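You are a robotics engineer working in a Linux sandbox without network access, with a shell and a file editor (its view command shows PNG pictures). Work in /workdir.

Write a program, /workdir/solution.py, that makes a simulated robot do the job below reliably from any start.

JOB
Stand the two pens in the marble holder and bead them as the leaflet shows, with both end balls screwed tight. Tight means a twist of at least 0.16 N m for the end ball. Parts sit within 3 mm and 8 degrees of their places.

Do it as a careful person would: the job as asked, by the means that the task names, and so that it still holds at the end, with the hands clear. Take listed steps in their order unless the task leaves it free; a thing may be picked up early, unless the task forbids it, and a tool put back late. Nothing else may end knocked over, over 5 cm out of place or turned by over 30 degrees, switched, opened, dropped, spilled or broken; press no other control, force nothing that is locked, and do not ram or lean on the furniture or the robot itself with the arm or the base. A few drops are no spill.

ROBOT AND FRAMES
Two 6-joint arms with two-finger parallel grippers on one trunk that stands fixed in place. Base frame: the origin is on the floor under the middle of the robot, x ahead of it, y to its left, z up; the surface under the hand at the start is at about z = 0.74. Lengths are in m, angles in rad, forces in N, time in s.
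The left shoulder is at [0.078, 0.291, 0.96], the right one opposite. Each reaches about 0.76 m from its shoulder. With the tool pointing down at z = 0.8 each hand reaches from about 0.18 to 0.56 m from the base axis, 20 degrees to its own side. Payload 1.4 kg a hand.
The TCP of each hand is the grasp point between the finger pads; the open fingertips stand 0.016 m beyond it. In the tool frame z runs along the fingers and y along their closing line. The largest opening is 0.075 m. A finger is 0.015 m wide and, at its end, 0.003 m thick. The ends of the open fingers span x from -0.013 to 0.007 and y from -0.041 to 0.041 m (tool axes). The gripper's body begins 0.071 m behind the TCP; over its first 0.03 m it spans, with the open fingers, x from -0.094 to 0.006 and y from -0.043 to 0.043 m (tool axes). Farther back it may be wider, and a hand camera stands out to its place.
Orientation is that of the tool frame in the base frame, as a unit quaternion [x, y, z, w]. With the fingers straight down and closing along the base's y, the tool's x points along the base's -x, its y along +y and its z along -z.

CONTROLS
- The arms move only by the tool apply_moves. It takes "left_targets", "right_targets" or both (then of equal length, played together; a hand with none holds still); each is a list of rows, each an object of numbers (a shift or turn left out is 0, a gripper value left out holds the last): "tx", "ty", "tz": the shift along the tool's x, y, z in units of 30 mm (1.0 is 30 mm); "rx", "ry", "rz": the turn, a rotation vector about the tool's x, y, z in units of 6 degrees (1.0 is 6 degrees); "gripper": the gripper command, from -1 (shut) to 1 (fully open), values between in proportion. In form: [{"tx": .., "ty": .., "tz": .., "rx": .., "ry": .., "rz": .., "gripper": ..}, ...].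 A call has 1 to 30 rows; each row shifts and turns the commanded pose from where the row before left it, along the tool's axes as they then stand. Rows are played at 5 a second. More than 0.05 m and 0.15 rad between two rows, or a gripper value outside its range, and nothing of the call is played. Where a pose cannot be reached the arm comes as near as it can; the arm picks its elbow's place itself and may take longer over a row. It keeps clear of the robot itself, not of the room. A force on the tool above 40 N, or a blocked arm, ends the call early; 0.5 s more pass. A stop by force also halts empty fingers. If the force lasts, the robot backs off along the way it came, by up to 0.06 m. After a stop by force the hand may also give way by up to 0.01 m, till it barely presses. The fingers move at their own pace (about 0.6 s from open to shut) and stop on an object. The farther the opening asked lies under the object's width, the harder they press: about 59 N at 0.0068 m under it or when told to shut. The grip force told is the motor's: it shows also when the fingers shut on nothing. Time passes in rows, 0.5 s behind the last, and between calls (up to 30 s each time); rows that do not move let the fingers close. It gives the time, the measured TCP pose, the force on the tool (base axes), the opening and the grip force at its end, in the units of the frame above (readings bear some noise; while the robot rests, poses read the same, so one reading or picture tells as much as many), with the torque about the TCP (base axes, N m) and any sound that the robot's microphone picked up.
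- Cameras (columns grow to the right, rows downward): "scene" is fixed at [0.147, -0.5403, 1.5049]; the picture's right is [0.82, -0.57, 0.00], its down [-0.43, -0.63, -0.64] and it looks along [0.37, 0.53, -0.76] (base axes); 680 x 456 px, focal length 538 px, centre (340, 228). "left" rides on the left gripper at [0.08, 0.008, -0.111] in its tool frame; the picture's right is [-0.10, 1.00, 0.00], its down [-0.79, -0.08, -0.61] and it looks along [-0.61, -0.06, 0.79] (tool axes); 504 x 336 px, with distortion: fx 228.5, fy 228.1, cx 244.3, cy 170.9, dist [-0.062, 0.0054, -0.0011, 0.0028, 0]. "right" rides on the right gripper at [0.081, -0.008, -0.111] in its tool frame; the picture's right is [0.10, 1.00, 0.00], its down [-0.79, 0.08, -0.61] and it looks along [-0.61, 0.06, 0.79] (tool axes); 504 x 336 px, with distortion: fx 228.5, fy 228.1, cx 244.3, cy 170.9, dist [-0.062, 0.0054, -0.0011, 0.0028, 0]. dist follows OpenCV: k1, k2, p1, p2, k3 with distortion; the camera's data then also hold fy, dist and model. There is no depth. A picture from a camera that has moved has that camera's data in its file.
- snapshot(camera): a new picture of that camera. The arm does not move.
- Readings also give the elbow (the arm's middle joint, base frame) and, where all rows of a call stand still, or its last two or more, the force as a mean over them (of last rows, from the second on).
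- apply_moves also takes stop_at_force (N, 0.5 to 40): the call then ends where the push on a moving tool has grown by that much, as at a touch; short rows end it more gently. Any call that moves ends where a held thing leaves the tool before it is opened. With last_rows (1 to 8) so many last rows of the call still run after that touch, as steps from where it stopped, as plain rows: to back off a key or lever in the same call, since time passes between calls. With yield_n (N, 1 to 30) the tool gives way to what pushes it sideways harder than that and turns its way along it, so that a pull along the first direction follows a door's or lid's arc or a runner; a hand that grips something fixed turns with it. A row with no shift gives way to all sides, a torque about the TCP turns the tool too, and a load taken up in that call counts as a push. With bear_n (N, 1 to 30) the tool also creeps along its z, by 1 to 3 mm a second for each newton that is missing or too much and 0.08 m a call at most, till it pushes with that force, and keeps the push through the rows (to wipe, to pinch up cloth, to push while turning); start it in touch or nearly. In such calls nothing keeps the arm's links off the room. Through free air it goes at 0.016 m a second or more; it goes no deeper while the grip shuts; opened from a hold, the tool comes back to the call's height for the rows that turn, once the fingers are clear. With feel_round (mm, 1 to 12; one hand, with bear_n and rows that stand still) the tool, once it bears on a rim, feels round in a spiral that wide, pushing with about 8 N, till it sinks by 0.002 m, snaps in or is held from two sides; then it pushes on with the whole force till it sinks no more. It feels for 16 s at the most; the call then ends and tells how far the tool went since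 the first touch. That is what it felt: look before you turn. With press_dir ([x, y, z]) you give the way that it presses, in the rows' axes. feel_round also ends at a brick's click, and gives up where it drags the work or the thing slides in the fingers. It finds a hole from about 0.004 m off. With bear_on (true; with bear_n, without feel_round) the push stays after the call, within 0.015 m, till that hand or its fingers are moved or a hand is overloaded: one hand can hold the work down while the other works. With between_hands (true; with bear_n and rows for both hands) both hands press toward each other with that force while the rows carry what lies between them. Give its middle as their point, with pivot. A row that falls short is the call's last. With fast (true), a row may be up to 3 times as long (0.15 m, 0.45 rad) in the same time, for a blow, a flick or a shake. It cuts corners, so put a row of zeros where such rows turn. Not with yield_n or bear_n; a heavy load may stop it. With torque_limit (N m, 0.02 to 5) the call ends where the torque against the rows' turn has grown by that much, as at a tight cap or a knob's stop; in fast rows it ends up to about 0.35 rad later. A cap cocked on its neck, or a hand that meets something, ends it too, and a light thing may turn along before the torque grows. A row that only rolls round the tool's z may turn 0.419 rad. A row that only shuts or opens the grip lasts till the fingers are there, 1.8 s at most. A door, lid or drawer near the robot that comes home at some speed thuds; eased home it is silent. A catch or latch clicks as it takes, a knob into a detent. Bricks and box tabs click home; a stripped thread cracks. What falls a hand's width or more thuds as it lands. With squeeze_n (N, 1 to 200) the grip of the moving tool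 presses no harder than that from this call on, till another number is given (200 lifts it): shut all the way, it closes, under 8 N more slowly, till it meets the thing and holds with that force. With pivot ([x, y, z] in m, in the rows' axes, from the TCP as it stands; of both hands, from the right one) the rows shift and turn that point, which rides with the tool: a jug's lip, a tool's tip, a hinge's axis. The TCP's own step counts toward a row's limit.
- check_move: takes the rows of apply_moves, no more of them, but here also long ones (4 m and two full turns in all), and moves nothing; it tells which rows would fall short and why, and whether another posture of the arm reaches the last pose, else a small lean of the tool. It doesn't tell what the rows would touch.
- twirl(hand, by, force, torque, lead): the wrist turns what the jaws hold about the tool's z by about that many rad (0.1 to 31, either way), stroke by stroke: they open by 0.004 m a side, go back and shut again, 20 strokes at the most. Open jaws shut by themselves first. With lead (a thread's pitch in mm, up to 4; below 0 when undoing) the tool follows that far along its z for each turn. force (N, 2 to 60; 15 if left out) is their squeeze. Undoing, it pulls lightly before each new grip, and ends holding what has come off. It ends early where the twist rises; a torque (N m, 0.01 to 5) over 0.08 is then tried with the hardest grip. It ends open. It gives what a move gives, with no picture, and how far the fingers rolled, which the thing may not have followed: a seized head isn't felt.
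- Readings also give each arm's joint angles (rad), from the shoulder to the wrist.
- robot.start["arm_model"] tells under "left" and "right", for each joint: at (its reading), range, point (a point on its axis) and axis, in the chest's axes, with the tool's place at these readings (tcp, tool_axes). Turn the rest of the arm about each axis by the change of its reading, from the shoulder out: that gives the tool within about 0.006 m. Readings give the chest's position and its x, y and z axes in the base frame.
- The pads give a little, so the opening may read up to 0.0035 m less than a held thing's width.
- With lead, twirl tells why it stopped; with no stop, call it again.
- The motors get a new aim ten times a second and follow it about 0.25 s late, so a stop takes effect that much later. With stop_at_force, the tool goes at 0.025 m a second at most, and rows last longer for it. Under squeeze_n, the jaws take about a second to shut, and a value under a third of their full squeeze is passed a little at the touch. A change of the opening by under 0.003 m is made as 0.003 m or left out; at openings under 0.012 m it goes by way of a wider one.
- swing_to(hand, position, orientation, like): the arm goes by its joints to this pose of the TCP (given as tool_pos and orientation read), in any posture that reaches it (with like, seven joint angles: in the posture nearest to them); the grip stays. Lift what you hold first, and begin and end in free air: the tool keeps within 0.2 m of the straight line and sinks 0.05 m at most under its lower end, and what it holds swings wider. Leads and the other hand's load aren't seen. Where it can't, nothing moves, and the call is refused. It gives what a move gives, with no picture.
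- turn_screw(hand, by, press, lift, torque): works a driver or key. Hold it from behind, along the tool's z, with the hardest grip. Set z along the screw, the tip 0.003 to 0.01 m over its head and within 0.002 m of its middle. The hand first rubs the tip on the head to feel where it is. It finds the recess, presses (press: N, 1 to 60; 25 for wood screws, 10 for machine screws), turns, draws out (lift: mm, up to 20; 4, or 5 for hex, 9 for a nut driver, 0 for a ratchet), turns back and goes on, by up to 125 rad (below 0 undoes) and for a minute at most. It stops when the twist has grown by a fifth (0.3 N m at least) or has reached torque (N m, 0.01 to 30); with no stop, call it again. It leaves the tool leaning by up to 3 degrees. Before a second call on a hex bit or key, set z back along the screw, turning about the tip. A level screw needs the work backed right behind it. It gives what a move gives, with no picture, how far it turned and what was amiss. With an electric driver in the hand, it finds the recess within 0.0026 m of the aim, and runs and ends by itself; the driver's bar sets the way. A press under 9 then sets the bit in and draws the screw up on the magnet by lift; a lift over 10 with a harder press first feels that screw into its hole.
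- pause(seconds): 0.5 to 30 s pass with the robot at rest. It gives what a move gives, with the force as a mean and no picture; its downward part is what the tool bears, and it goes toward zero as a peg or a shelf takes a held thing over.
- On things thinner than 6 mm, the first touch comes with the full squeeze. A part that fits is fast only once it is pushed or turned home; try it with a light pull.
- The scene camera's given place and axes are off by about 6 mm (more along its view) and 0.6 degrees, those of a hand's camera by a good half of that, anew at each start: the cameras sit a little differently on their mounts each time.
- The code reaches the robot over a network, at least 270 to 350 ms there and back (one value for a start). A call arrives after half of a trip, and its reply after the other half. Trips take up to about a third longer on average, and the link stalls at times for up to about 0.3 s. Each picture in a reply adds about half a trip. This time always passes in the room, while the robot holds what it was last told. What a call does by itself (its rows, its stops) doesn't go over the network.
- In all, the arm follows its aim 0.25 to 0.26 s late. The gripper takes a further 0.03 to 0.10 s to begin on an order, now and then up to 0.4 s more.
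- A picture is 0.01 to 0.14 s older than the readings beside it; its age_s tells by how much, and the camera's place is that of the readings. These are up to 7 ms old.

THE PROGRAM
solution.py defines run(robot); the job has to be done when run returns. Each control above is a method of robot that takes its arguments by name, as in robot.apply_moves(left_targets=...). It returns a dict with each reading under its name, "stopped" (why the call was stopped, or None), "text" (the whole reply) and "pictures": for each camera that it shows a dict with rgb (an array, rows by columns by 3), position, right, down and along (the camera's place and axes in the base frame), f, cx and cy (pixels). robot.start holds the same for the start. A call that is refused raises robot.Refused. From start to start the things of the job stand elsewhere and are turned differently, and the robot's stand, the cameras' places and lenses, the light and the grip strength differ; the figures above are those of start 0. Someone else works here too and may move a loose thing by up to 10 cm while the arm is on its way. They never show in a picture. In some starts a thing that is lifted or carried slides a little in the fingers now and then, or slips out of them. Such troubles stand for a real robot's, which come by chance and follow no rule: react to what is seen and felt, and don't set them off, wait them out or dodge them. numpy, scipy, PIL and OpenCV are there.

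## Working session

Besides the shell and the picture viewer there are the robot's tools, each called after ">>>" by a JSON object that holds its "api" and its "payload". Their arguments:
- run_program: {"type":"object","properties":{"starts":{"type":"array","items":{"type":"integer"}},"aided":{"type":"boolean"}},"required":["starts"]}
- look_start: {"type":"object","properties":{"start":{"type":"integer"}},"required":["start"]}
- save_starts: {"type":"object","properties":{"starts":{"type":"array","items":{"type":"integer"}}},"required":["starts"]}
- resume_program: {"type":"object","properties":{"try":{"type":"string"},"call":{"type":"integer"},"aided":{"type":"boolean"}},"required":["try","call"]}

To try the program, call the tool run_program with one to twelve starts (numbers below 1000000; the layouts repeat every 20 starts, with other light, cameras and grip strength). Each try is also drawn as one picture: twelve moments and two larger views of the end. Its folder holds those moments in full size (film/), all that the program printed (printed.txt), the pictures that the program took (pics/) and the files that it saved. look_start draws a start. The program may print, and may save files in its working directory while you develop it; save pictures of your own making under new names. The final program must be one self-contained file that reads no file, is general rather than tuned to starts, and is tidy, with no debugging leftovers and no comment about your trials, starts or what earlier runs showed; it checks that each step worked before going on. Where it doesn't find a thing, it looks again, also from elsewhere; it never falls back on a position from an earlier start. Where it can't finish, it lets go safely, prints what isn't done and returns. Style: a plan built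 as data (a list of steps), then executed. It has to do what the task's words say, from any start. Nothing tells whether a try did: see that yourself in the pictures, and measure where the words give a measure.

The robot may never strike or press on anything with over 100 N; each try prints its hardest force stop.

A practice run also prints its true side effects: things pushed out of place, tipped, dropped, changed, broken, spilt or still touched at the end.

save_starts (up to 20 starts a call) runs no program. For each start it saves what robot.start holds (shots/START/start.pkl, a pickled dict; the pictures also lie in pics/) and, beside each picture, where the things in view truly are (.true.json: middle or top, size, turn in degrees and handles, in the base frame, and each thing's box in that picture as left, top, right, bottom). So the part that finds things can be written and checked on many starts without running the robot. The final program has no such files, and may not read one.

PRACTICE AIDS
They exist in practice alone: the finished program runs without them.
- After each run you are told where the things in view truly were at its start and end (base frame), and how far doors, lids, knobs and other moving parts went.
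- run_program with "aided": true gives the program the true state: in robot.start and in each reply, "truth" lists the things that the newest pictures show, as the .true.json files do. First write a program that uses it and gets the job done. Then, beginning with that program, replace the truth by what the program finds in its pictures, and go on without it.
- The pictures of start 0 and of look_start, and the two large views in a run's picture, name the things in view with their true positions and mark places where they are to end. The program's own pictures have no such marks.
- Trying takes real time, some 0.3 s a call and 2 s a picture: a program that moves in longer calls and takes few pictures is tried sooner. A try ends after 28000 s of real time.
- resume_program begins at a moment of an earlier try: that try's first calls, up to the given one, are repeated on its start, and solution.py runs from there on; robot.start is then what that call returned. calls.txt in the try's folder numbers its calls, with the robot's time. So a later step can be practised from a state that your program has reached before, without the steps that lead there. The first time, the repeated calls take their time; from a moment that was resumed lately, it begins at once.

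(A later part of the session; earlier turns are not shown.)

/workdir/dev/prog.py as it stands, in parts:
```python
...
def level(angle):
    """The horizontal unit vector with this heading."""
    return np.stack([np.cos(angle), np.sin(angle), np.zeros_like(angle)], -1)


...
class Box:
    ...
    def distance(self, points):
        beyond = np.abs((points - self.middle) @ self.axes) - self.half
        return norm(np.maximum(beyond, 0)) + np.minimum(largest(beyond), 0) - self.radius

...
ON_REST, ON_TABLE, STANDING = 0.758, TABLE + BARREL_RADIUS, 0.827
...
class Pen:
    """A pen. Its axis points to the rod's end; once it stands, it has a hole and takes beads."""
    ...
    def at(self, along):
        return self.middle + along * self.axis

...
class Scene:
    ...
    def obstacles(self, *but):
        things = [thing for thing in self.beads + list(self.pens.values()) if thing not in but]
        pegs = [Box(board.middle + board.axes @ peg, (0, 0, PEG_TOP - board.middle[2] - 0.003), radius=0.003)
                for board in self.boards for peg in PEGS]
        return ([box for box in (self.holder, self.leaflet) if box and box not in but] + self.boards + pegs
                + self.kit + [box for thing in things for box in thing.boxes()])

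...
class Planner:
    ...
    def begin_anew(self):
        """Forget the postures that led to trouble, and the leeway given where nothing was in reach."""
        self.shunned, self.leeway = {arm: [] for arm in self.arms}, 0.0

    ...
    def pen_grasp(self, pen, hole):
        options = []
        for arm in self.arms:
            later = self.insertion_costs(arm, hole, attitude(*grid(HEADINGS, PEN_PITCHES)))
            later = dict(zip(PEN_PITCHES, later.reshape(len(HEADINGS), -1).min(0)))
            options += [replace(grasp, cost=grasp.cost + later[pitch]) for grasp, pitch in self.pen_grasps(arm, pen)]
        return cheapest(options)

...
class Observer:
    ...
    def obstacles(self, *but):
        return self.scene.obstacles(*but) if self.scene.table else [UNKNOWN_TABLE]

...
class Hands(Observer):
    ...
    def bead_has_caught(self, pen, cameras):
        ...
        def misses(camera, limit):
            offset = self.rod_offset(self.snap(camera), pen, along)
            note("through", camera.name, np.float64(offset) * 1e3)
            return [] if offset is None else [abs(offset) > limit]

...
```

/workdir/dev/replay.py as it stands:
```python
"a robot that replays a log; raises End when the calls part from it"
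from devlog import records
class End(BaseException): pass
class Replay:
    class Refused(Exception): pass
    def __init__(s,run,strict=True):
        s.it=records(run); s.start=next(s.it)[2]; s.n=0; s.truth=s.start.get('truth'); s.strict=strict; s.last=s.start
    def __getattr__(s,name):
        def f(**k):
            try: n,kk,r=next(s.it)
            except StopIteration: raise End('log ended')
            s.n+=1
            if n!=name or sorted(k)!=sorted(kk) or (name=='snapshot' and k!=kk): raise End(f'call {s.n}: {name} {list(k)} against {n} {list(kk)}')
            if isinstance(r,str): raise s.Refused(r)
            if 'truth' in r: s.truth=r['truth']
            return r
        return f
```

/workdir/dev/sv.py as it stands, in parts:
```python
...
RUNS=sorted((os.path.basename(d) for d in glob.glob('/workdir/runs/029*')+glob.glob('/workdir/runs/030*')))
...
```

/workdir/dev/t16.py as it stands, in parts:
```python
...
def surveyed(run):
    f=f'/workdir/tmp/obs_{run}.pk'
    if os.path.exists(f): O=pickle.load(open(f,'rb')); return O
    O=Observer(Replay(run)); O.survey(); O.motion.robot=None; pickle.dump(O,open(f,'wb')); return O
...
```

>>> {"api": "run_program", "payload": {"starts": [229,227,165,105,222,219,236,200], "aided": true}}

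```text
start 229: the program ran to its end; ended at 268 s after 124 calls; force stops 0; side effects: none; picture: runs/055_start229/film.png
truly, at the start (base frame, m): marble pen holder middle [0.381, 0.04, 0.768], turned -77.0 degrees; beadable pen middle [0.238, -0.005, 0.758], turned -175.0 degrees; round bead middle [0.331, -0.297, 0.748], turned -131.0 degrees; disc bead middle [0.325, 0.218, 0.759], turned -90.0 degrees; melon bead middle [0.194, -0.133, 0.748], turned -151.0 degrees; disc bead middle [0.264, -0.163, 0.759], turned -90.0 degrees; round bead middle [0.36, 0.27, 0.748], turned -108.0 degrees; beadable pen middle [0.291, -0.001, 0.758], turned 5.0 degrees; round bead middle [0.438, 0.184, 0.758], turned -54.0 degrees; hexagon bead middle [0.195, -0.047, 0.748], turned -151.0 degrees; barrel bead middle [0.221, 0.138, 0.748], turned -94.0 degrees; hexagon bead middle [0.402, -0.096, 0.748], turned 161.0 degrees; end ball middle [0.424, 0.259, 0.749], turned -52.0 degrees; end ball middle [0.462, 0.058, 0.749], turned 151.0 degrees; pen rest middle [0.262, 0.026, 0.747], turned -86.0 degrees; spare bead middle [0.265, 0.162, 0.763], turned -90.0 degrees
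truly, at the end (base frame, m): marble pen holder middle [0.381, 0.04, 0.768], turned -77.0 degrees; beadable pen middle [0.373, 0.075, 0.827], turned -70.0 degrees; round bead middle [0.331, -0.297, 0.748], turned -131.0 degrees; disc bead middle [0.325, 0.218, 0.759], turned -90.0 degrees; melon bead middle [0.194, -0.133, 0.748], turned -151.0 degrees; disc bead middle [0.264, -0.163, 0.759], turned -90.0 degrees; round bead middle [0.36, 0.27, 0.748], turned -108.0 degrees; beadable pen middle [0.389, 0.005, 0.827], turned -29.0 degrees; round bead middle [0.438, 0.184, 0.758], turned -54.0 degrees; hexagon bead middle [0.195, -0.047, 0.748], turned -151.0 degrees; barrel bead middle [0.221, 0.138, 0.748], turned -94.0 degrees; hexagon bead middle [0.402, -0.096, 0.748], turned 161.0 degrees; end ball middle [0.424, 0.259, 0.749], turned -52.0 degrees; end ball middle [0.462, 0.058, 0.749], turned 151.0 degrees; letter tile middle [0.278, -0.49, 0.769], turned -90.0 degrees; letter tile middle [0.232, -0.49, 0.769], turned -90.0 degrees
Both pens stand beaded in the holder, with their end balls tight.

start 227: the program ran to its end; ended at 252 s after 119 calls; force stops 0; side effects: none; picture: runs/055_start227/film.png
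truly, at the start (base frame, m): marble pen holder middle [0.54, -0.057, 0.768], turned 178.0 degrees; beadable pen middle [0.343, 0.009, 0.758], turned -179.0 degrees; round bead middle [0.438, -0.238, 0.748], turned 175.0 degrees; disc bead middle [0.425, 0.219, 0.759], turned -87.0 degrees; melon bead middle [0.443, -0.014, 0.748], turned 42.0 degrees; disc bead middle [0.375, -0.131, 0.759], turned -93.0 degrees; round bead middle [0.512, 0.277, 0.748], turned 91.0 degrees; beadable pen middle [0.397, 0.009, 0.758], turned 1.0 degrees; round bead middle [0.412, 0.278, 0.748], turned 172.0 degrees; hexagon bead middle [0.306, -0.035, 0.748], turned 136.0 degrees; barrel bead middle [0.559, 0.064, 0.748], turned -127.0 degrees; hexagon bead middle [0.399, -0.284, 0.748], turned 70.0 degrees; end ball middle [0.556, 0.107, 0.749], turned -130.0 degrees; end ball middle [0.565, 0.006, 0.749], turned -115.0 degrees; spare bead middle [0.368, 0.159, 0.763], turned -87.0 degrees; bead board middle [0.456, 0.192, 0.751], turned -87.0 degrees
truly, at the end (base frame, m): marble pen holder middle [0.54, -0.057, 0.768], turned 178.0 degrees; beadable pen middle [0.504, -0.056, 0.827], turned -3.0 degrees; round bead middle [0.438, -0.238, 0.748], turned 175.0 degrees; disc bead middle [0.425, 0.219, 0.759], turned -87.0 degrees; melon bead middle [0.443, -0.014, 0.748], turned 42.0 degrees; disc bead middle [0.375, -0.131, 0.759], turned -93.0 degrees; round bead middle [0.512, 0.277, 0.748], turned 91.0 degrees; beadable pen middle [0.576, -0.058, 0.827], turned -54.0 degrees; round bead middle [0.412, 0.278, 0.748], turned 172.0 degrees; hexagon bead middle [0.306, -0.035, 0.748], turned 136.0 degrees; barrel bead middle [0.559, 0.064, 0.748], turned -127.0 degrees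; hexagon bead middle [0.399, -0.284, 0.748], turned 70.0 degrees; end ball middle [0.556, 0.107, 0.749], turned -130.0 degrees; end ball middle [0.565, 0.006, 0.749], turned -115.0 degrees; letter tile middle [0.332, -0.49, 0.769], turned -90.0 degrees; letter tile middle [0.378, -0.49, 0.769], turned -90.0 degrees
Both pens stand beaded in the holder, with their end balls tight.

start 165: the program ran to its end; ended at 293 s after 138 calls; force stops 0; side effects: none; picture: runs/055_start165/film.png
truly, at the start (base frame, m): marble pen holder middle [0.501, -0.267, 0.768], turned -37.0 degrees; beadable pen middle [0.375, 0.088, 0.758], turned 180.0 degrees; round bead middle [0.616, -0.143, 0.748], turned 125.0 degrees; disc bead middle [0.51, 0.271, 0.759], turned -85.0 degrees; melon bead middle [0.284, -0.12, 0.748], turned 59.0 degrees; disc bead middle [0.367, -0.092, 0.759], turned -91.0 degrees; round bead middle [0.47, 0.251, 0.758], turned 41.0 degrees; beadable pen middle [0.429, 0.088, 0.758], turned 0.0 degrees; round bead middle [0.596, 0.155, 0.748], turned 102.0 degrees; hexagon bead middle [0.444, -0.038, 0.748], turned -112.0 degrees; barrel bead middle [0.564, 0.298, 0.758], turned -65.0 degrees; hexagon bead middle [0.272, -0.137, 0.749], turned 69.0 degrees; end ball middle [0.669, 0.263, 0.749], turned -33.0 degrees; end ball middle [0.298, -0.077, 0.749], turned 105.0 degrees; spare bead middle [0.456, 0.21, 0.763], turned -85.0 degrees; pen rest middle [0.402, 0.117, 0.747], turned -91.0 degrees
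truly, at the end (base frame, m): marble pen holder middle [0.471, -0.265, 0.768], turned -25.0 degrees; beadable pen middle [0.439, -0.249, 0.827], turned -85.0 degrees; round bead middle [0.616, -0.143, 0.748], turned 125.0 degrees; disc bead middle [0.51, 0.271, 0.759], turned -85.0 degrees; melon bead middle [0.284, -0.12, 0.748], turned 59.0 degrees; disc bead middle [0.367, -0.092, 0.759], turned -91.0 degrees; round bead middle [0.47, 0.251, 0.758], turned 41.0 degrees; beadable pen middle [0.504, -0.28, 0.827], turned -74.0 degrees; round bead middle [0.596, 0.155, 0.748], turned 102.0 degrees; hexagon bead middle [0.444, -0.038, 0.748], turned -112.0 degrees; barrel bead middle [0.564, 0.298, 0.758], turned -65.0 degrees; hexagon bead middle [0.272, -0.137, 0.749], turned 69.0 degrees; end ball middle [0.298, -0.077, 0.749], turned 105.0 degrees; letter tile middle [0.332, -0.44, 0.769], turned -90.0 degrees; letter tile middle [0.378, -0.44, 0.769], turned -90.0 degrees; letter tile middle [0.424, -0.44, 0.769], turned -90.0 degrees
Both pens stand beaded in the holder, with their end balls tight.

start 105: the program ran to its end; ended at 295 s after 142 calls; force stops 0; side effects: none; picture: runs/055_start105/film.png
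truly, at the start (base frame, m): marble pen holder middle [0.501, -0.267, 0.768], turned -37.0 degrees; beadable pen middle [0.375, 0.088, 0.758], turned 180.0 degrees; round bead middle [0.616, -0.143, 0.748], turned 125.0 degrees; disc bead middle [0.51, 0.271, 0.759], turned -85.0 degrees; melon bead middle [0.284, -0.12, 0.748], turned 59.0 degrees; disc bead middle [0.367, -0.092, 0.759], turned -91.0 degrees; round bead middle [0.47, 0.251, 0.758], turned 41.0 degrees; beadable pen middle [0.429, 0.088, 0.758], turned 0.0 degrees; round bead middle [0.596, 0.155, 0.748], turned 102.0 degrees; hexagon bead middle [0.444, -0.038, 0.748], turned -112.0 degrees; barrel bead middle [0.564, 0.298, 0.758], turned -65.0 degrees; hexagon bead middle [0.272, -0.137, 0.749], turned 69.0 degrees; end ball middle [0.669, 0.263, 0.749], turned -33.0 degrees; end ball middle [0.298, -0.077, 0.749], turned 105.0 degrees; bead board middle [0.457, -0.121, 0.751], turned -91.0 degrees; spare bead middle [0.547, -0.094, 0.763], turned -91.0 degrees
truly, at the end (base frame, m): marble pen holder middle [0.412, -0.237, 0.768], turned -35.0 degrees; beadable pen middle [0.383, -0.217, 0.827], turned -25.0 degrees; round bead middle [0.616, -0.143, 0.748], turned 125.0 degrees; melon bead middle [0.284, -0.12, 0.748], turned 59.0 degrees; disc bead middle [0.367, -0.092, 0.759], turned -91.0 degrees; beadable pen middle [0.441, -0.257, 0.827], turned -85.0 degrees; round bead middle [0.596, 0.155, 0.748], turned 102.0 degrees; hexagon bead middle [0.444, -0.038, 0.748], turned -112.0 degrees; hexagon bead middle [0.272, -0.137, 0.749], turned 69.0 degrees; end ball middle [0.669, 0.263, 0.749], turned -33.0 degrees; end ball middle [0.298, -0.077, 0.749], turned 105.0 degrees;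 letter tile middle [0.332, -0.44, 0.769], turned -90.0 degrees; letter tile middle [0.378, -0.44, 0.769], turned -90.0 degrees; letter tile middle [0.424, -0.44, 0.769], turned -90.0 degrees; tile holder middle [0.425, -0.44, 0.751], turned -90.0 degrees; letter tile middle [0.47, -0.44, 0.769], turned -90.0 degrees
Trouble: the right hand missed the holder.
Both pens stand beaded in the holder, with their end balls tight.

start 222: the program ran to its end; ended at 252 s after 121 calls; force stops 0; side effects: none; picture: runs/055_start222/film.png
truly, at the start (base frame, m): marble pen holder middle [0.446, -0.008, 0.768], turned -56.0 degrees; beadable pen middle [0.213, 0.014, 0.758], turned 173.0 degrees; round bead middle [0.395, -0.191, 0.758], turned 79.0 degrees; disc bead middle [0.299, 0.244, 0.759], turned -89.0 degrees; melon bead middle [0.328, -0.277, 0.748], turned 38.0 degrees; disc bead middle [0.198, -0.154, 0.759], turned -87.0 degrees; round bead middle [0.481, 0.111, 0.748], turned 39.0 degrees; beadable pen middle [0.267, 0.007, 0.758], turned -6.0 degrees; round bead middle [0.203, 0.238, 0.748], turned -104.0 degrees; hexagon bead middle [0.419, -0.273, 0.748], turned 58.0 degrees; barrel bead middle [0.336, 0.119, 0.748], turned -174.0 degrees; hexagon bead middle [0.257, -0.173, 0.758], turned -90.0 degrees; end ball middle [0.416, 0.181, 0.759], turned 121.0 degrees; end ball middle [0.332, -0.084, 0.749], turned 70.0 degrees; bead board middle [0.33, 0.217, 0.751], turned -89.0 degrees; spare bead middle [0.24, 0.187, 0.763], turned -89.0 degrees
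truly, at the end (base frame, m): marble pen holder middle [0.446, -0.008, 0.768], turned -56.0 degrees; beadable pen middle [0.426, 0.021, 0.827], turned 17.0 degrees; round bead middle [0.395, -0.191, 0.758], turned 79.0 degrees; melon bead middle [0.328, -0.277, 0.748], turned 38.0 degrees; disc bead middle [0.198, -0.154, 0.759], turned -87.0 degrees; round bead middle [0.481, 0.111, 0.748], turned 39.0 degrees; beadable pen middle [0.466, -0.039, 0.827], turned -10.0 degrees; hexagon bead middle [0.419, -0.273, 0.748], turned 58.0 degrees; hexagon bead middle [0.257, -0.173, 0.758], turned -90.0 degrees; end ball middle [0.332, -0.084, 0.749], turned 70.0 degrees; letter tile middle [0.324, -0.49, 0.769], turned -90.0 degrees; letter tile middle [0.37, -0.49, 0.769], turned -90.0 degrees; tile holder middle [0.325, -0.49, 0.751], turned -90.0 degrees; letter tile middle [0.416, -0.49, 0.769], turned -90.0 degrees; bead board middle [0.33, 0.217, 0.751], turned -89.0 degrees; bead board middle [0.29, -0.177, 0.751], turned -87.0 degrees
Both pens stand beaded in the holder, with their end balls tight.

start 219: the program ran to its end; ended at 248 s after 116 calls; force stops 0; side effects: none; picture: runs/055_start219/film.png
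truly, at the start (base frame, m): marble pen holder middle [0.609, -0.064, 0.768], turned -137.0 degrees; beadable pen middle [0.393, -0.091, 0.758], turned -179.0 degrees; round bead middle [0.37, -0.372, 0.748], turned 59.0 degrees; disc bead middle [0.446, 0.135, 0.759], turned -84.0 degrees; melon bead middle [0.637, -0.304, 0.758], turned 91.0 degrees; disc bead middle [0.454, -0.254, 0.759], turned -92.0 degrees; round bead middle [0.328, 0.117, 0.748], turned -6.0 degrees; beadable pen middle [0.447, -0.091, 0.758], turned 1.0 degrees; round bead middle [0.686, 0.125, 0.749], turned -81.0 degrees; hexagon bead middle [0.413, -0.294, 0.748], turned 116.0 degrees; barrel bead middle [0.493, -0.027, 0.748], turned -139.0 degrees; end ball middle [0.353, -0.055, 0.749], turned -78.0 degrees; end ball middle [0.574, -0.282, 0.759], turned -115.0 degrees; spare bead middle [0.393, 0.073, 0.763], turned -84.0 degrees; bead board middle [0.479, 0.11, 0.751], turned -84.0 degrees; letter tile middle [0.382, -0.59, 0.769], turned -90.0 degrees
truly, at the end (base frame, m): marble pen holder middle [0.609, -0.064, 0.768], turned -137.0 degrees; beadable pen middle [0.635, -0.04, 0.827], turned 25.0 degrees; round bead middle [0.37, -0.372, 0.748], turned 59.0 degrees; disc bead middle [0.446, 0.135, 0.759], turned -84.0 degrees; melon bead middle [0.637, -0.304, 0.758], turned 91.0 degrees; disc bead middle [0.454, -0.254, 0.759], turned -92.0 degrees; round bead middle [0.328, 0.117, 0.748], turned -6.0 degrees; beadable pen middle [0.583, -0.088, 0.827], turned 37.0 degrees; round bead middle [0.686, 0.125, 0.749], turned -81.0 degrees; hexagon bead middle [0.413, -0.294, 0.748], turned 116.0 degrees; barrel bead middle [0.493, -0.027, 0.748], turned -139.0 degrees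; hexagon bead middle [0.588, -0.162, 0.748], turned 72.0 degrees; end ball middle [0.353, -0.055, 0.749], turned -78.0 degrees; end ball middle [0.574, -0.282, 0.759], turned -115.0 degrees; letter tile middle [0.382, -0.59, 0.769], turned -90.0 degrees; letter tile middle [0.428, -0.59, 0.769], turned -90.0 degrees
Both pens stand beaded in the holder, with their end balls tight.

start 236: the program ran to its end; ended at 384 s after 168 calls; force stops 0; side effects: none; picture: runs/055_start236/film.png
truly, at the start (base frame, m): marble pen holder middle [0.572, 0.026, 0.768], turned -92.0 degrees; beadable pen middle [0.393, 0.059, 0.758], turned -179.0 degrees; round bead middle [0.346, -0.01, 0.748], turned -81.0 degrees; disc bead middle [0.489, 0.273, 0.759], turned -91.0 degrees; melon bead middle [0.624, 0.127, 0.748], turned -147.0 degrees; disc bead middle [0.445, -0.091, 0.759], turned -94.0 degrees; round bead middle [0.527, 0.282, 0.758], turned 160.0 degrees; beadable pen middle [0.447, 0.059, 0.758], turned 1.0 degrees; round bead middle [0.332, 0.18, 0.748], turned -27.0 degrees; hexagon bead middle [0.378, -0.052, 0.748], turned -80.0 degrees; barrel bead middle [0.478, 0.159, 0.748], turned 45.0 degrees; hexagon bead middle [0.445, -0.233, 0.748], turned -169.0 degrees; end ball middle [0.436, 0.329, 0.749], turned 74.0 degrees; end ball middle [0.636, 0.032, 0.749], turned -165.0 degrees; letter tile middle [0.382, -0.44, 0.769], turned -90.0 degrees; letter tile middle [0.428, -0.44, 0.769], turned -90.0 degrees
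truly, at the end (base frame, m): marble pen holder middle [0.57, 0.068, 0.768], turned -77.0 degrees; beadable pen middle [0.562, 0.103, 0.827], turned -48.0 degrees; round bead middle [0.346, -0.01, 0.748], turned -81.0 degrees; disc bead middle [0.489, 0.273, 0.759], turned -91.0 degrees; melon bead middle [0.624, 0.127, 0.748], turned -147.0 degrees; disc bead middle [0.445, -0.091, 0.759], turned -94.0 degrees; round bead middle [0.527, 0.282, 0.758], turned 160.0 degrees; beadable pen middle [0.578, 0.033, 0.827], turned -41.0 degrees; round bead middle [0.332, 0.18, 0.748], turned -27.0 degrees; hexagon bead middle [0.378, -0.052, 0.748], turned -80.0 degrees; barrel bead middle [0.478, 0.159, 0.748], turned 45.0 degrees; hexagon bead middle [0.445, -0.233, 0.748], turned -169.0 degrees; end ball middle [0.436, 0.329, 0.749], turned 74.0 degrees; end ball middle [0.636, 0.032, 0.749], turned -165.0 degrees; letter tile middle [0.382, -0.44, 0.769], turned -90.0 degrees; letter tile middle [0.428, -0.44, 0.769], turned -90.0 degrees
Trouble: the target is not where it was.
Both pens stand beaded in the holder, with their end balls tight.

start 200: the program ran to its end; ended at 246 s after 117 calls; force stops 0; side effects: none; picture: runs/055_start200/film.png
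truly, at the start (base frame, m): marble pen holder middle [0.501, -0.004, 0.768], turned 142.0 degrees; beadable pen middle [0.332, -0.058, 0.758], turned -176.0 degrees; round bead middle [0.315, -0.286, 0.748], turned -178.0 degrees; disc bead middle [0.437, 0.17, 0.759], turned -95.0 degrees; melon bead middle [0.517, -0.283, 0.748], turned -86.0 degrees; disc bead middle [0.365, -0.192, 0.759], turned -90.0 degrees; round bead middle [0.452, 0.245, 0.748], turned 104.0 degrees; beadable pen middle [0.385, -0.055, 0.758], turned 4.0 degrees; round bead middle [0.337, 0.236, 0.748], turned -97.0 degrees; hexagon bead middle [0.4, -0.298, 0.748], turned -143.0 degrees; barrel bead middle [0.465, 0.107, 0.758], turned 9.0 degrees; hexagon bead middle [0.278, -0.036, 0.748], turned -119.0 degrees; end ball middle [0.301, 0.231, 0.749], turned 146.0 degrees; end ball middle [0.464, -0.127, 0.749], turned -136.0 degrees; spare bead middle [0.373, 0.119, 0.763], turned -95.0 degrees; pen rest middle [0.357, -0.028, 0.747], turned -87.0 degrees
truly, at the end (base frame, m): marble pen holder middle [0.501, -0.004, 0.768], turned 142.0 degrees; beadable pen middle [0.472, 0.018, 0.827], turned 18.0 degrees; round bead middle [0.315, -0.286, 0.748], turned -178.0 degrees; disc bead middle [0.437, 0.17, 0.759], turned -95.0 degrees; melon bead middle [0.517, -0.283, 0.748], turned -86.0 degrees; disc bead middle [0.365, -0.192, 0.759], turned -90.0 degrees; round bead middle [0.452, 0.245, 0.748], turned 104.0 degrees; beadable pen middle [0.53, -0.026, 0.827], turned 22.0 degrees; round bead middle [0.337, 0.236, 0.748], turned -97.0 degrees; hexagon bead middle [0.4, -0.298, 0.748], turned -143.0 degrees; barrel bead middle [0.465, 0.107, 0.758], turned 9.0 degrees; hexagon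 bead middle [0.278, -0.036, 0.748], turned -119.0 degrees; end ball middle [0.301, 0.231, 0.749], turned 146.0 degrees; end ball middle [0.464, -0.127, 0.749], turned -136.0 degrees; letter tile middle [0.332, -0.54, 0.769], turned -90.0 degrees; letter tile middle [0.378, -0.54, 0.769], turned -90.0 degrees
Both pens stand beaded in the holder, with their end balls tight.
```

```bash
cd /workdir/runs; for d in 055_*; do echo $d; grep -h "held pen\|across\|inserted\|line up\| pen [lr]\|NO POST\|PRINT Tr" $d/notes.txt | cut -d' ' -f1,3- | sed 's/array//g; s/np.float64//g' | tr '\n' '|' | cut -c1-900; echo; done
```

```text
055_start105
63 PRINT Trouble: the right hand missed the holder.|95 held pen [-0.031 0.001 1] 0.453|97 pen right 1.36 0.562|98 across (([-0.62,  0.78,  0.  ]), (-1.1)) [-0.99 0.141 0]|100 pen right 1.44 0.556|100 line up [0 -0.4 -1]|101 inserted -0.341 [-1.2 1.7 2.4]|126 held pen [0.001 -0.011 1] 0.569|128 pen right 1.82 0.587|129 across (([-0.99, -0.13,  0.  ]), (-0.3)) [-0.391 0.92 0]|131 pen right -0.127 0.612|131 line up [-0.3 2.8 0.3]|136 inserted 1.49 [1.4 -1.7 0.3]|

055_start165
83 held pen [0.009 -0.012 1] 0.444|85 pen right 0 0.611|86 across (([-0.99, -0.14,  0.  ]), (-0.0)) [-0.14 0.99 0]|88 pen right 0.84 0.639|88 line up [-0.4 2.6 -1.8]|92 inserted -0.773 [-5 4.6 2.7]|116 held pen [-0.001 -0.01 1] 0.468|118 pen right 0.42 0.504|119 across (([-0.99, -0.16,  0.  ]), (1.3)) [-0.39 0.921 0]|121 pen right 0.696 0.577|121 line up [-2.2 3 -0.7]|126 pen right -0.269 0.585|126 line up [-0.4 0.8 -1.1]|132 inserted 11.1 [-7.6 9 -0.1]|

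055_start200
67 held pen [0.028 -0.003 1] 0.556|69 pen left 2.25 0.546|70 across (([ 0.92, -0.4 ,  0.  ]), (-4.5)) [0.99 0.142 -0]|73 pen left 3.37 0.56|73 line up [-5.8 -1.8 -0.4]|75 pen left 4.1 0.557|75 line up [-0.173 0.408 0.779]|76 inserted 0.322 [0.3 0.1 1.9]|101 held pen [0.011 0.003 1] 0.533|103 pen left 2.26 0.575|104 across (([ 0.68,  0.73, -0.  ]), (-2.5)) [0.99 0.138 -0]|106 pen left 0.847 0.552|106 line up [-2.9 -1.4 -0.7]|109 pen left 0.881 0.531|109 line up [0.2 -1.1 0.8]|111 inserted 0.579 [-0.2 0.3 -0.2]|

055_start219
66 held pen [0.001 -0.005 1] 0.608|68 pen left 0.701 0.724|69 across (([ 0.14,  0.99, -0.  ]), (0.2)) [0.925 0.381 -0]|72 pen left 0.276 0.682|72 line up [-2 0.1 -0.4]|77 inserted -1.13 [-3.8 -2.4 4]|101 held pen [0 0.001 1] 0.581|103 pen left 2.45 0.687|104 across (([ 0.22,  0.97, -0.  ]), (-1.8)) [0.919 0.395 -0]|107 pen left -0.197 0.645|107 line up [-1.8 -1.3 -0.4]|110 inserted 0.902 [-0.3 0.1 1.6]|

055_start222
67 held pen [-0.002 -0.006 1] 0.589|69 pen right -2.86 0.624|70 across (([-0.8 ,  0.59,  0.  ]), (5.1)) [-0.989 -0.148 0]|72 pen right -2.36 0.636|72 line up [-3.8 3.7 0.7]|75 pen right -3.75 0.649|75 line up [-0.8 -1.2 0.1]|78 inserted 2.09 [-1.8 1.1 1.3]|104 held pen [0.022 -0.009 1] 0.515|106 pen right -2.96 0.595|107 across (([-0.63,  0.77,  0.  ]), (5.4)) [-0.992 0.127 0]|110 pen right -3.72 0.575|110 line up [-4.3 2.8 0.9]|112 pen right -4.37 0.583|112 line up [-1.4 0.1 1.6]|115 inserted 1.45 [2.3 -0.2 1.2]|

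055_start227
69 held pen [0.016 -0.007 1] 0.543|71 pen right 2.34 0.581|72 across (([-0.8,  0.6,  0. ]), (-1.1)) [-0.99 -0.138 0]|74 pen right -0.96 0.608|74 line up [-2.9 -4.7 0.4]|77 pen right -2.96 0.599|77 line up [-1.8 -2.5 0.8]|79 pen right -2.73 0.617|79 line up [-0.009 0.115 -0.507]|80 inserted 0.829 [-1.9 1.5 2.2]|105 held pen [0.007 -0.004 1] 0.584|107 pen right -2.64 0.577|108 across (([-1.  ,  0.03,  0.  ]), (1.9)) [-0.8 0.6 0]|110 pen right 1.92 0.605|110 line up [-2.6 -0.8 -1.3]|113 inserted 2.43 [-1.2 0.6 1.4]|

055_start229
73 held pen [0.003 0.001 1] 0.494|75 pen right 0.996 0.611|76 across (([-0.79, -0.62,  0.  ]), (-0.3)) [-0.617 0.787 0]|78 pen right -1.02 0.55|78 line up [0.3 1.2 -1]|81 inserted 3.85 [-1.1 1.1 -2.6]|107 held pen [0.022 -0.026 0.999] 0.48|109 pen right -2.76 0.596|110 across (([-0.79, -0.61,  0.  ]), (3.5)) [-0.925 0.379 0]|112 pen right -2.97 0.583|112 line up [-3.9 -0.1 0.7]|114 pen right -3.81 0.582|114 line up [-0.875 0.52 0.075]|118 inserted 1.63 [-2.3 1.9 5.7]|

055_start236
95 held pen [-0.007 0.006 1] 0.546|97 pen right 2.47 0.61|98 across [-0.601 0.799 0]|101 pen right 3.01 0.568|101 PRINT Trouble: the target is not where it was.|117 held pen [0.037 -0.029 0.999] 0.575|119 pen right -4.34 0.602|120 across (([-0.23,  0.97,  0.  ]), (1.0)) [-0.923 0.384 0]|122 pen right -0.725 0.549|122 line up [-5.3 0.1 0.8]|124 pen right -0.684 0.529|124 line up [0.073 -0.356 -0.184]|126 inserted 6.75 [-3 1.2 1.7]|151 held pen [0.023 -0.009 1] 0.573|153 pen right -2.44 0.59|154 across (([-0.13,  0.99,  0.  ]), (0.2)) [-0.915 0.403 0]|156 pen right 0.228 0.513|156 line up [-3 -0.2 -0.8]|159 pen right 0.432 0.533|159 line up [-0.311 -0.82 0.693]|162 inserted 4.31 [-9.1 5 7.8]|
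```

```bash
cd /workdir; cat > solution.py <<'E'
def run(robot):
    print(robot.start["text"][:700])
    robot.snapshot(camera="right"); robot.snapshot(camera="scene")
E
cat runs/054_start229/pics/093_right.json | cut -c1-200
```

```text
{"position": [0.2242, -0.0399, 0.8734], "right": [-0.5536, 0.8263, -0.1034], "down": [-0.0132, 0.1154, 0.9932], "along": [0.8327, 0.5512, -0.053], "f": 228.5, "cx": 244.3, "cy": 170.9, "fy": 228.1, "d
```

>>> {"api": "resume_program", "payload": {"try": "054_start229", "call": 75}}

```text
start 229: the program ran to its end; ended at 171 s after 2 calls; force stops 0; side effects: pn pen0 is still touched; picture: runs/056_start229/film.png
truly, at the start (base frame, m): marble pen holder middle [0.381, 0.04, 0.768], turned -77.0 degrees; beadable pen middle [0.238, -0.005, 0.758], turned -175.0 degrees; round bead middle [0.331, -0.297, 0.748], turned -131.0 degrees; disc bead middle [0.325, 0.218, 0.759], turned -90.0 degrees; melon bead middle [0.194, -0.133, 0.748], turned -151.0 degrees; disc bead middle [0.264, -0.163, 0.759], turned -90.0 degrees; round bead middle [0.36, 0.27, 0.748], turned -108.0 degrees; beadable pen middle [0.291, -0.001, 0.758], turned 5.0 degrees; round bead middle [0.438, 0.184, 0.758], turned -54.0 degrees; hexagon bead middle [0.195, -0.047, 0.748], turned -151.0 degrees; barrel bead middle [0.221, 0.138, 0.748], turned -94.0 degrees; hexagon bead middle [0.402, -0.096, 0.748], turned 161.0 degrees; end ball middle [0.424, 0.259, 0.749], turned -52.0 degrees; end ball middle [0.462, 0.058, 0.749], turned 151.0 degrees; pen rest middle [0.262, 0.026, 0.747], turned -86.0 degrees; spare bead middle [0.265, 0.162, 0.763], turned -90.0 degrees
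truly, at the end (base frame, m): marble pen holder middle [0.381, 0.04, 0.768], turned -77.0 degrees; beadable pen middle [0.381, 0.072, 0.877], turned -88.0 degrees; round bead middle [0.331, -0.297, 0.748], turned -131.0 degrees; disc bead middle [0.325, 0.218, 0.759], turned -90.0 degrees; disc bead middle [0.264, -0.163, 0.759], turned -90.0 degrees; round bead middle [0.36, 0.27, 0.748], turned -108.0 degrees; beadable pen middle [0.293, -0.001, 0.758], turned 4.0 degrees; round bead middle [0.438, 0.184, 0.758], turned -54.0 degrees; barrel bead middle [0.221, 0.138, 0.748], turned -94.0 degrees; hexagon bead middle [0.402, -0.096, 0.748], turned 161.0 degrees; end ball middle [0.424, 0.259, 0.749], turned -52.0 degrees; end ball middle [0.462, 0.058, 0.749], turned 151.0 degrees; pen rest middle [0.264, 0.026, 0.747], turned -86.0 degrees; spare bead middle [0.265, 0.162, 0.763], turned -90.0 degrees; bead board middle [0.355, 0.19, 0.751], turned -90.0 degrees; spare bead middle [0.445, 0.218, 0.759], turned -90.0 degrees
clock: 169.7
left_tool_pos: [0.3716, 0.0785, 0.9173]
left_orientation: [0.495, 0.592, -0.375, 0.514]
left_wrist_force: [1.0, -0.3, -2.1]
left_wrist_torque: [-0.07, -0.08, -0.04]
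left_gripper_width: 0.0021
left_grasp_force: 53.0
left_joint angles: [0.258, 0.154, 0.0, 2.585, -0.787, 0.536, -0.396]
left_elbow: [0.1182, 0.285, 1.221]
right_tool_pos: [0.339, 0.0361, 0.8618]
right_orientation: [-0.243, 0.875, 0.096, 0.407]
right_wrist_force: [0.6, 1.2, -0.2]
right_wrist_torque: [-0.01, 0.0, -0.01]
right_gripper_width: 0.075
right_grasp_force: 0.1
right_joint angles: [0.986, 0.3, 0.0, 2.185, -0.147, 1.932, 0.29]
right_elbow: [0.114, -0.218, 1.212]
left joints allow a turn about the tool's z of: [1.
```

```bash
cd /workdir/runs; for d in 037_start12 041_start9 045_start105 051_start201 051_start218; do echo $d; grep -B2 -h "left the tool\|does not hold" $d/notes.txt | cut -c1-130 | head -8; done; cat 050_start203/printed.txt; ls 0* -d | sed 's/_.*//' | uniq -c | tr '\n' ' '
```

```text
037_start12
84 174 purple 0.626 0.464 0 1.51
84 174 purple 0.585 0.464 0 -1.62
98 200 PRINT Trouble: the right hand does not hold the purple: it is 0.0 mm open
041_start9
045_start105
583 1156 examined pink round [0.341 -0.003 0.748] [0 0 1] 0.143 2
598 1180 width 0
599 1181 PRINT Trouble: the right hand does not hold the pink round.
051_start201
585 1048 examined end ball [0.319 0.02 0.747] [0.897 0.441 0.021] -0.147 4
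599 1075 width 17.6
600 1077 PRINT Trouble: the left hand does not hold the end ball.
--
850 1661 examined end ball [0.343 0.035 0.747] [0.843 0.536 -0.039] -0.123 4
864 1697 width 17.4
865 1698 PRINT Trouble: the right hand does not hold the end ball.
--
051_start218
891 1697 examined end ball [0.381 -0.297 0.747] [0.999 0.04 -0.012] -0.113 4
903 1723 width 17.6
904 1724 PRINT Trouble: the right hand does not hold the end ball.
Trouble: the right arm stopped in row 3 (right hand): the held thing left the tool; the commanded pose is now the measured one.
Both pens stand beaded in the holder, with their end balls tight.
      1 002       1 003       3 004       1 005       1 006       1 007       1 008       1 009       1 010       1 011       1 012       1 013       1 014       1 015       1 016       1 017       1 018       1 019       1 020       1 021       1 022       1 023       1 024       1 025       2 026       1 027       4 028      10 029      10 030       8 031       1 032       3 033       2 034       2 035       3 036       3 037       1 038       1 039       1 040       1 041       1 042       1 043       1 044       6 045      10 046      10 047       1 048       4 049       2 050      10 051       1 052       1 053      10 054       8 055       1 056 
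```

```bash
cd /workdir/dev; cat > t118.py <<'E'
"a pen lying anywhere on the table near the rest or the holder: is there a grasp?"
from t16 import *
import prog; prog.note=lambda *a:None
from prog import *
rng=np.random.default_rng(int(sys.argv[1]))
for run in RUNS[int(sys.argv[1])::2]:
    O=surveyed(run); S=O.scene; P=O.planner; P.begin_anew(); t0=time.time(); out=[]
    left=1 if S.holder.axes[1,0]>0 else -1
    old=S.pens.pop('gold'); n=0
    while n<14:
        c=(old.middle if n%2 else S.holder.middle)+rng.uniform(-.1,.1,3); c[2]=ON_TABLE
        pen=Pen('gold',c,level(rng.uniform(-np.pi,np.pi))); pts=pen.at(np.linspace(-.08,.08,17)[:,None])
        if min(b.distance(pts).min() for b in S.obstacles())<0.005 or pts[:,0].min()<.17: continue
        n+=1; S.pens['gold']=pen; g=P.pen_grasp(pen,left)
        alt=P.pen_transfer(pen,left) if not g and hasattr(P,'pen_transfer') else None
        out.append('%.1f'%g.cost if g else 'T%.1f'%alt.cost if alt else '--'); del S.pens['gold']
    print(int(run.split('start')[1])%20,' '.join(out),'t%.1f'%(time.time()-t0),flush=True)
E
(python3 t118.py 0 > ../tmp/o0.txt 2>&1 & python3 t118.py 1 > ../tmp/o1.txt 2>&1; wait); cat ../tmp/o0.txt ../tmp/o1.txt | sort -n
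```

```text
0 -- 0.5 -- 0.5 -- 0.6 -- -- -- 0.7 -- -- 1.2 -- t1.6
1 0.9 -- -- -- -- -- 0.5 -- -- -- 0.5 -- -- -- t1.7
2 -- -- 0.5 -- 0.8 0.5 -- -- -- -- 0.6 -- 0.5 0.7 t1.6
3 -- -- -- 0.8 -- -- -- -- -- 0.5 -- -- -- 0.5 t1.5
4 -- -- -- 0.7 -- 0.5 -- 0.9 0.5 -- 1.4 0.7 -- -- t1.4
5 -- -- -- 0.6 -- 0.8 0.5 0.6 -- 0.5 -- 0.9 -- 0.5 t1.1
6 -- 0.7 -- 0.5 -- -- -- -- -- 0.5 -- 0.5 -- 1.1 t1.4
7 -- -- -- -- -- -- -- -- -- 0.7 -- -- -- -- t1.4
8 -- 0.6 -- 0.5 0.7 0.5 -- -- -- 0.5 -- 0.5 -- 1.0 t1.2
9 1.7 -- 1.0 1.0 1.4 -- 0.5 -- -- -- -- -- -- -- t1.4
10 -- -- -- -- -- -- -- 0.7 0.8 -- 0.8 1.0 -- -- t1.6
11 -- -- -- 0.7 -- 0.9 -- -- -- -- -- -- 0.5 -- t1.5
12 -- -- -- 1.0 -- -- 0.5 -- -- 0.8 -- -- 0.8 -- t1.6
13 -- -- -- -- -- 0.5 -- -- -- 0.9 -- -- -- -- t1.4
14 0.5 0.5 -- -- -- -- -- 0.8 -- -- -- 0.7 -- 0.7 t1.5
15 -- -- -- 0.7 -- -- -- -- -- -- 0.7 -- -- -- t1.6
16 -- -- -- -- -- 0.7 0.7 -- -- 0.5 -- 0.9 -- 0.7 t1.4
17 -- 0.5 -- 0.5 -- -- 0.5 0.9 -- 0.5 -- -- 0.6 -- t1.4
18 -- 1.0 -- -- -- 0.7 0.8 0.5 -- -- -- 1.3 -- 0.7 t1.5
19 -- 0.5 -- 1.3 -- 0.5 -- 1.2 0.6 -- -- -- -- 0.5 t1.1
```

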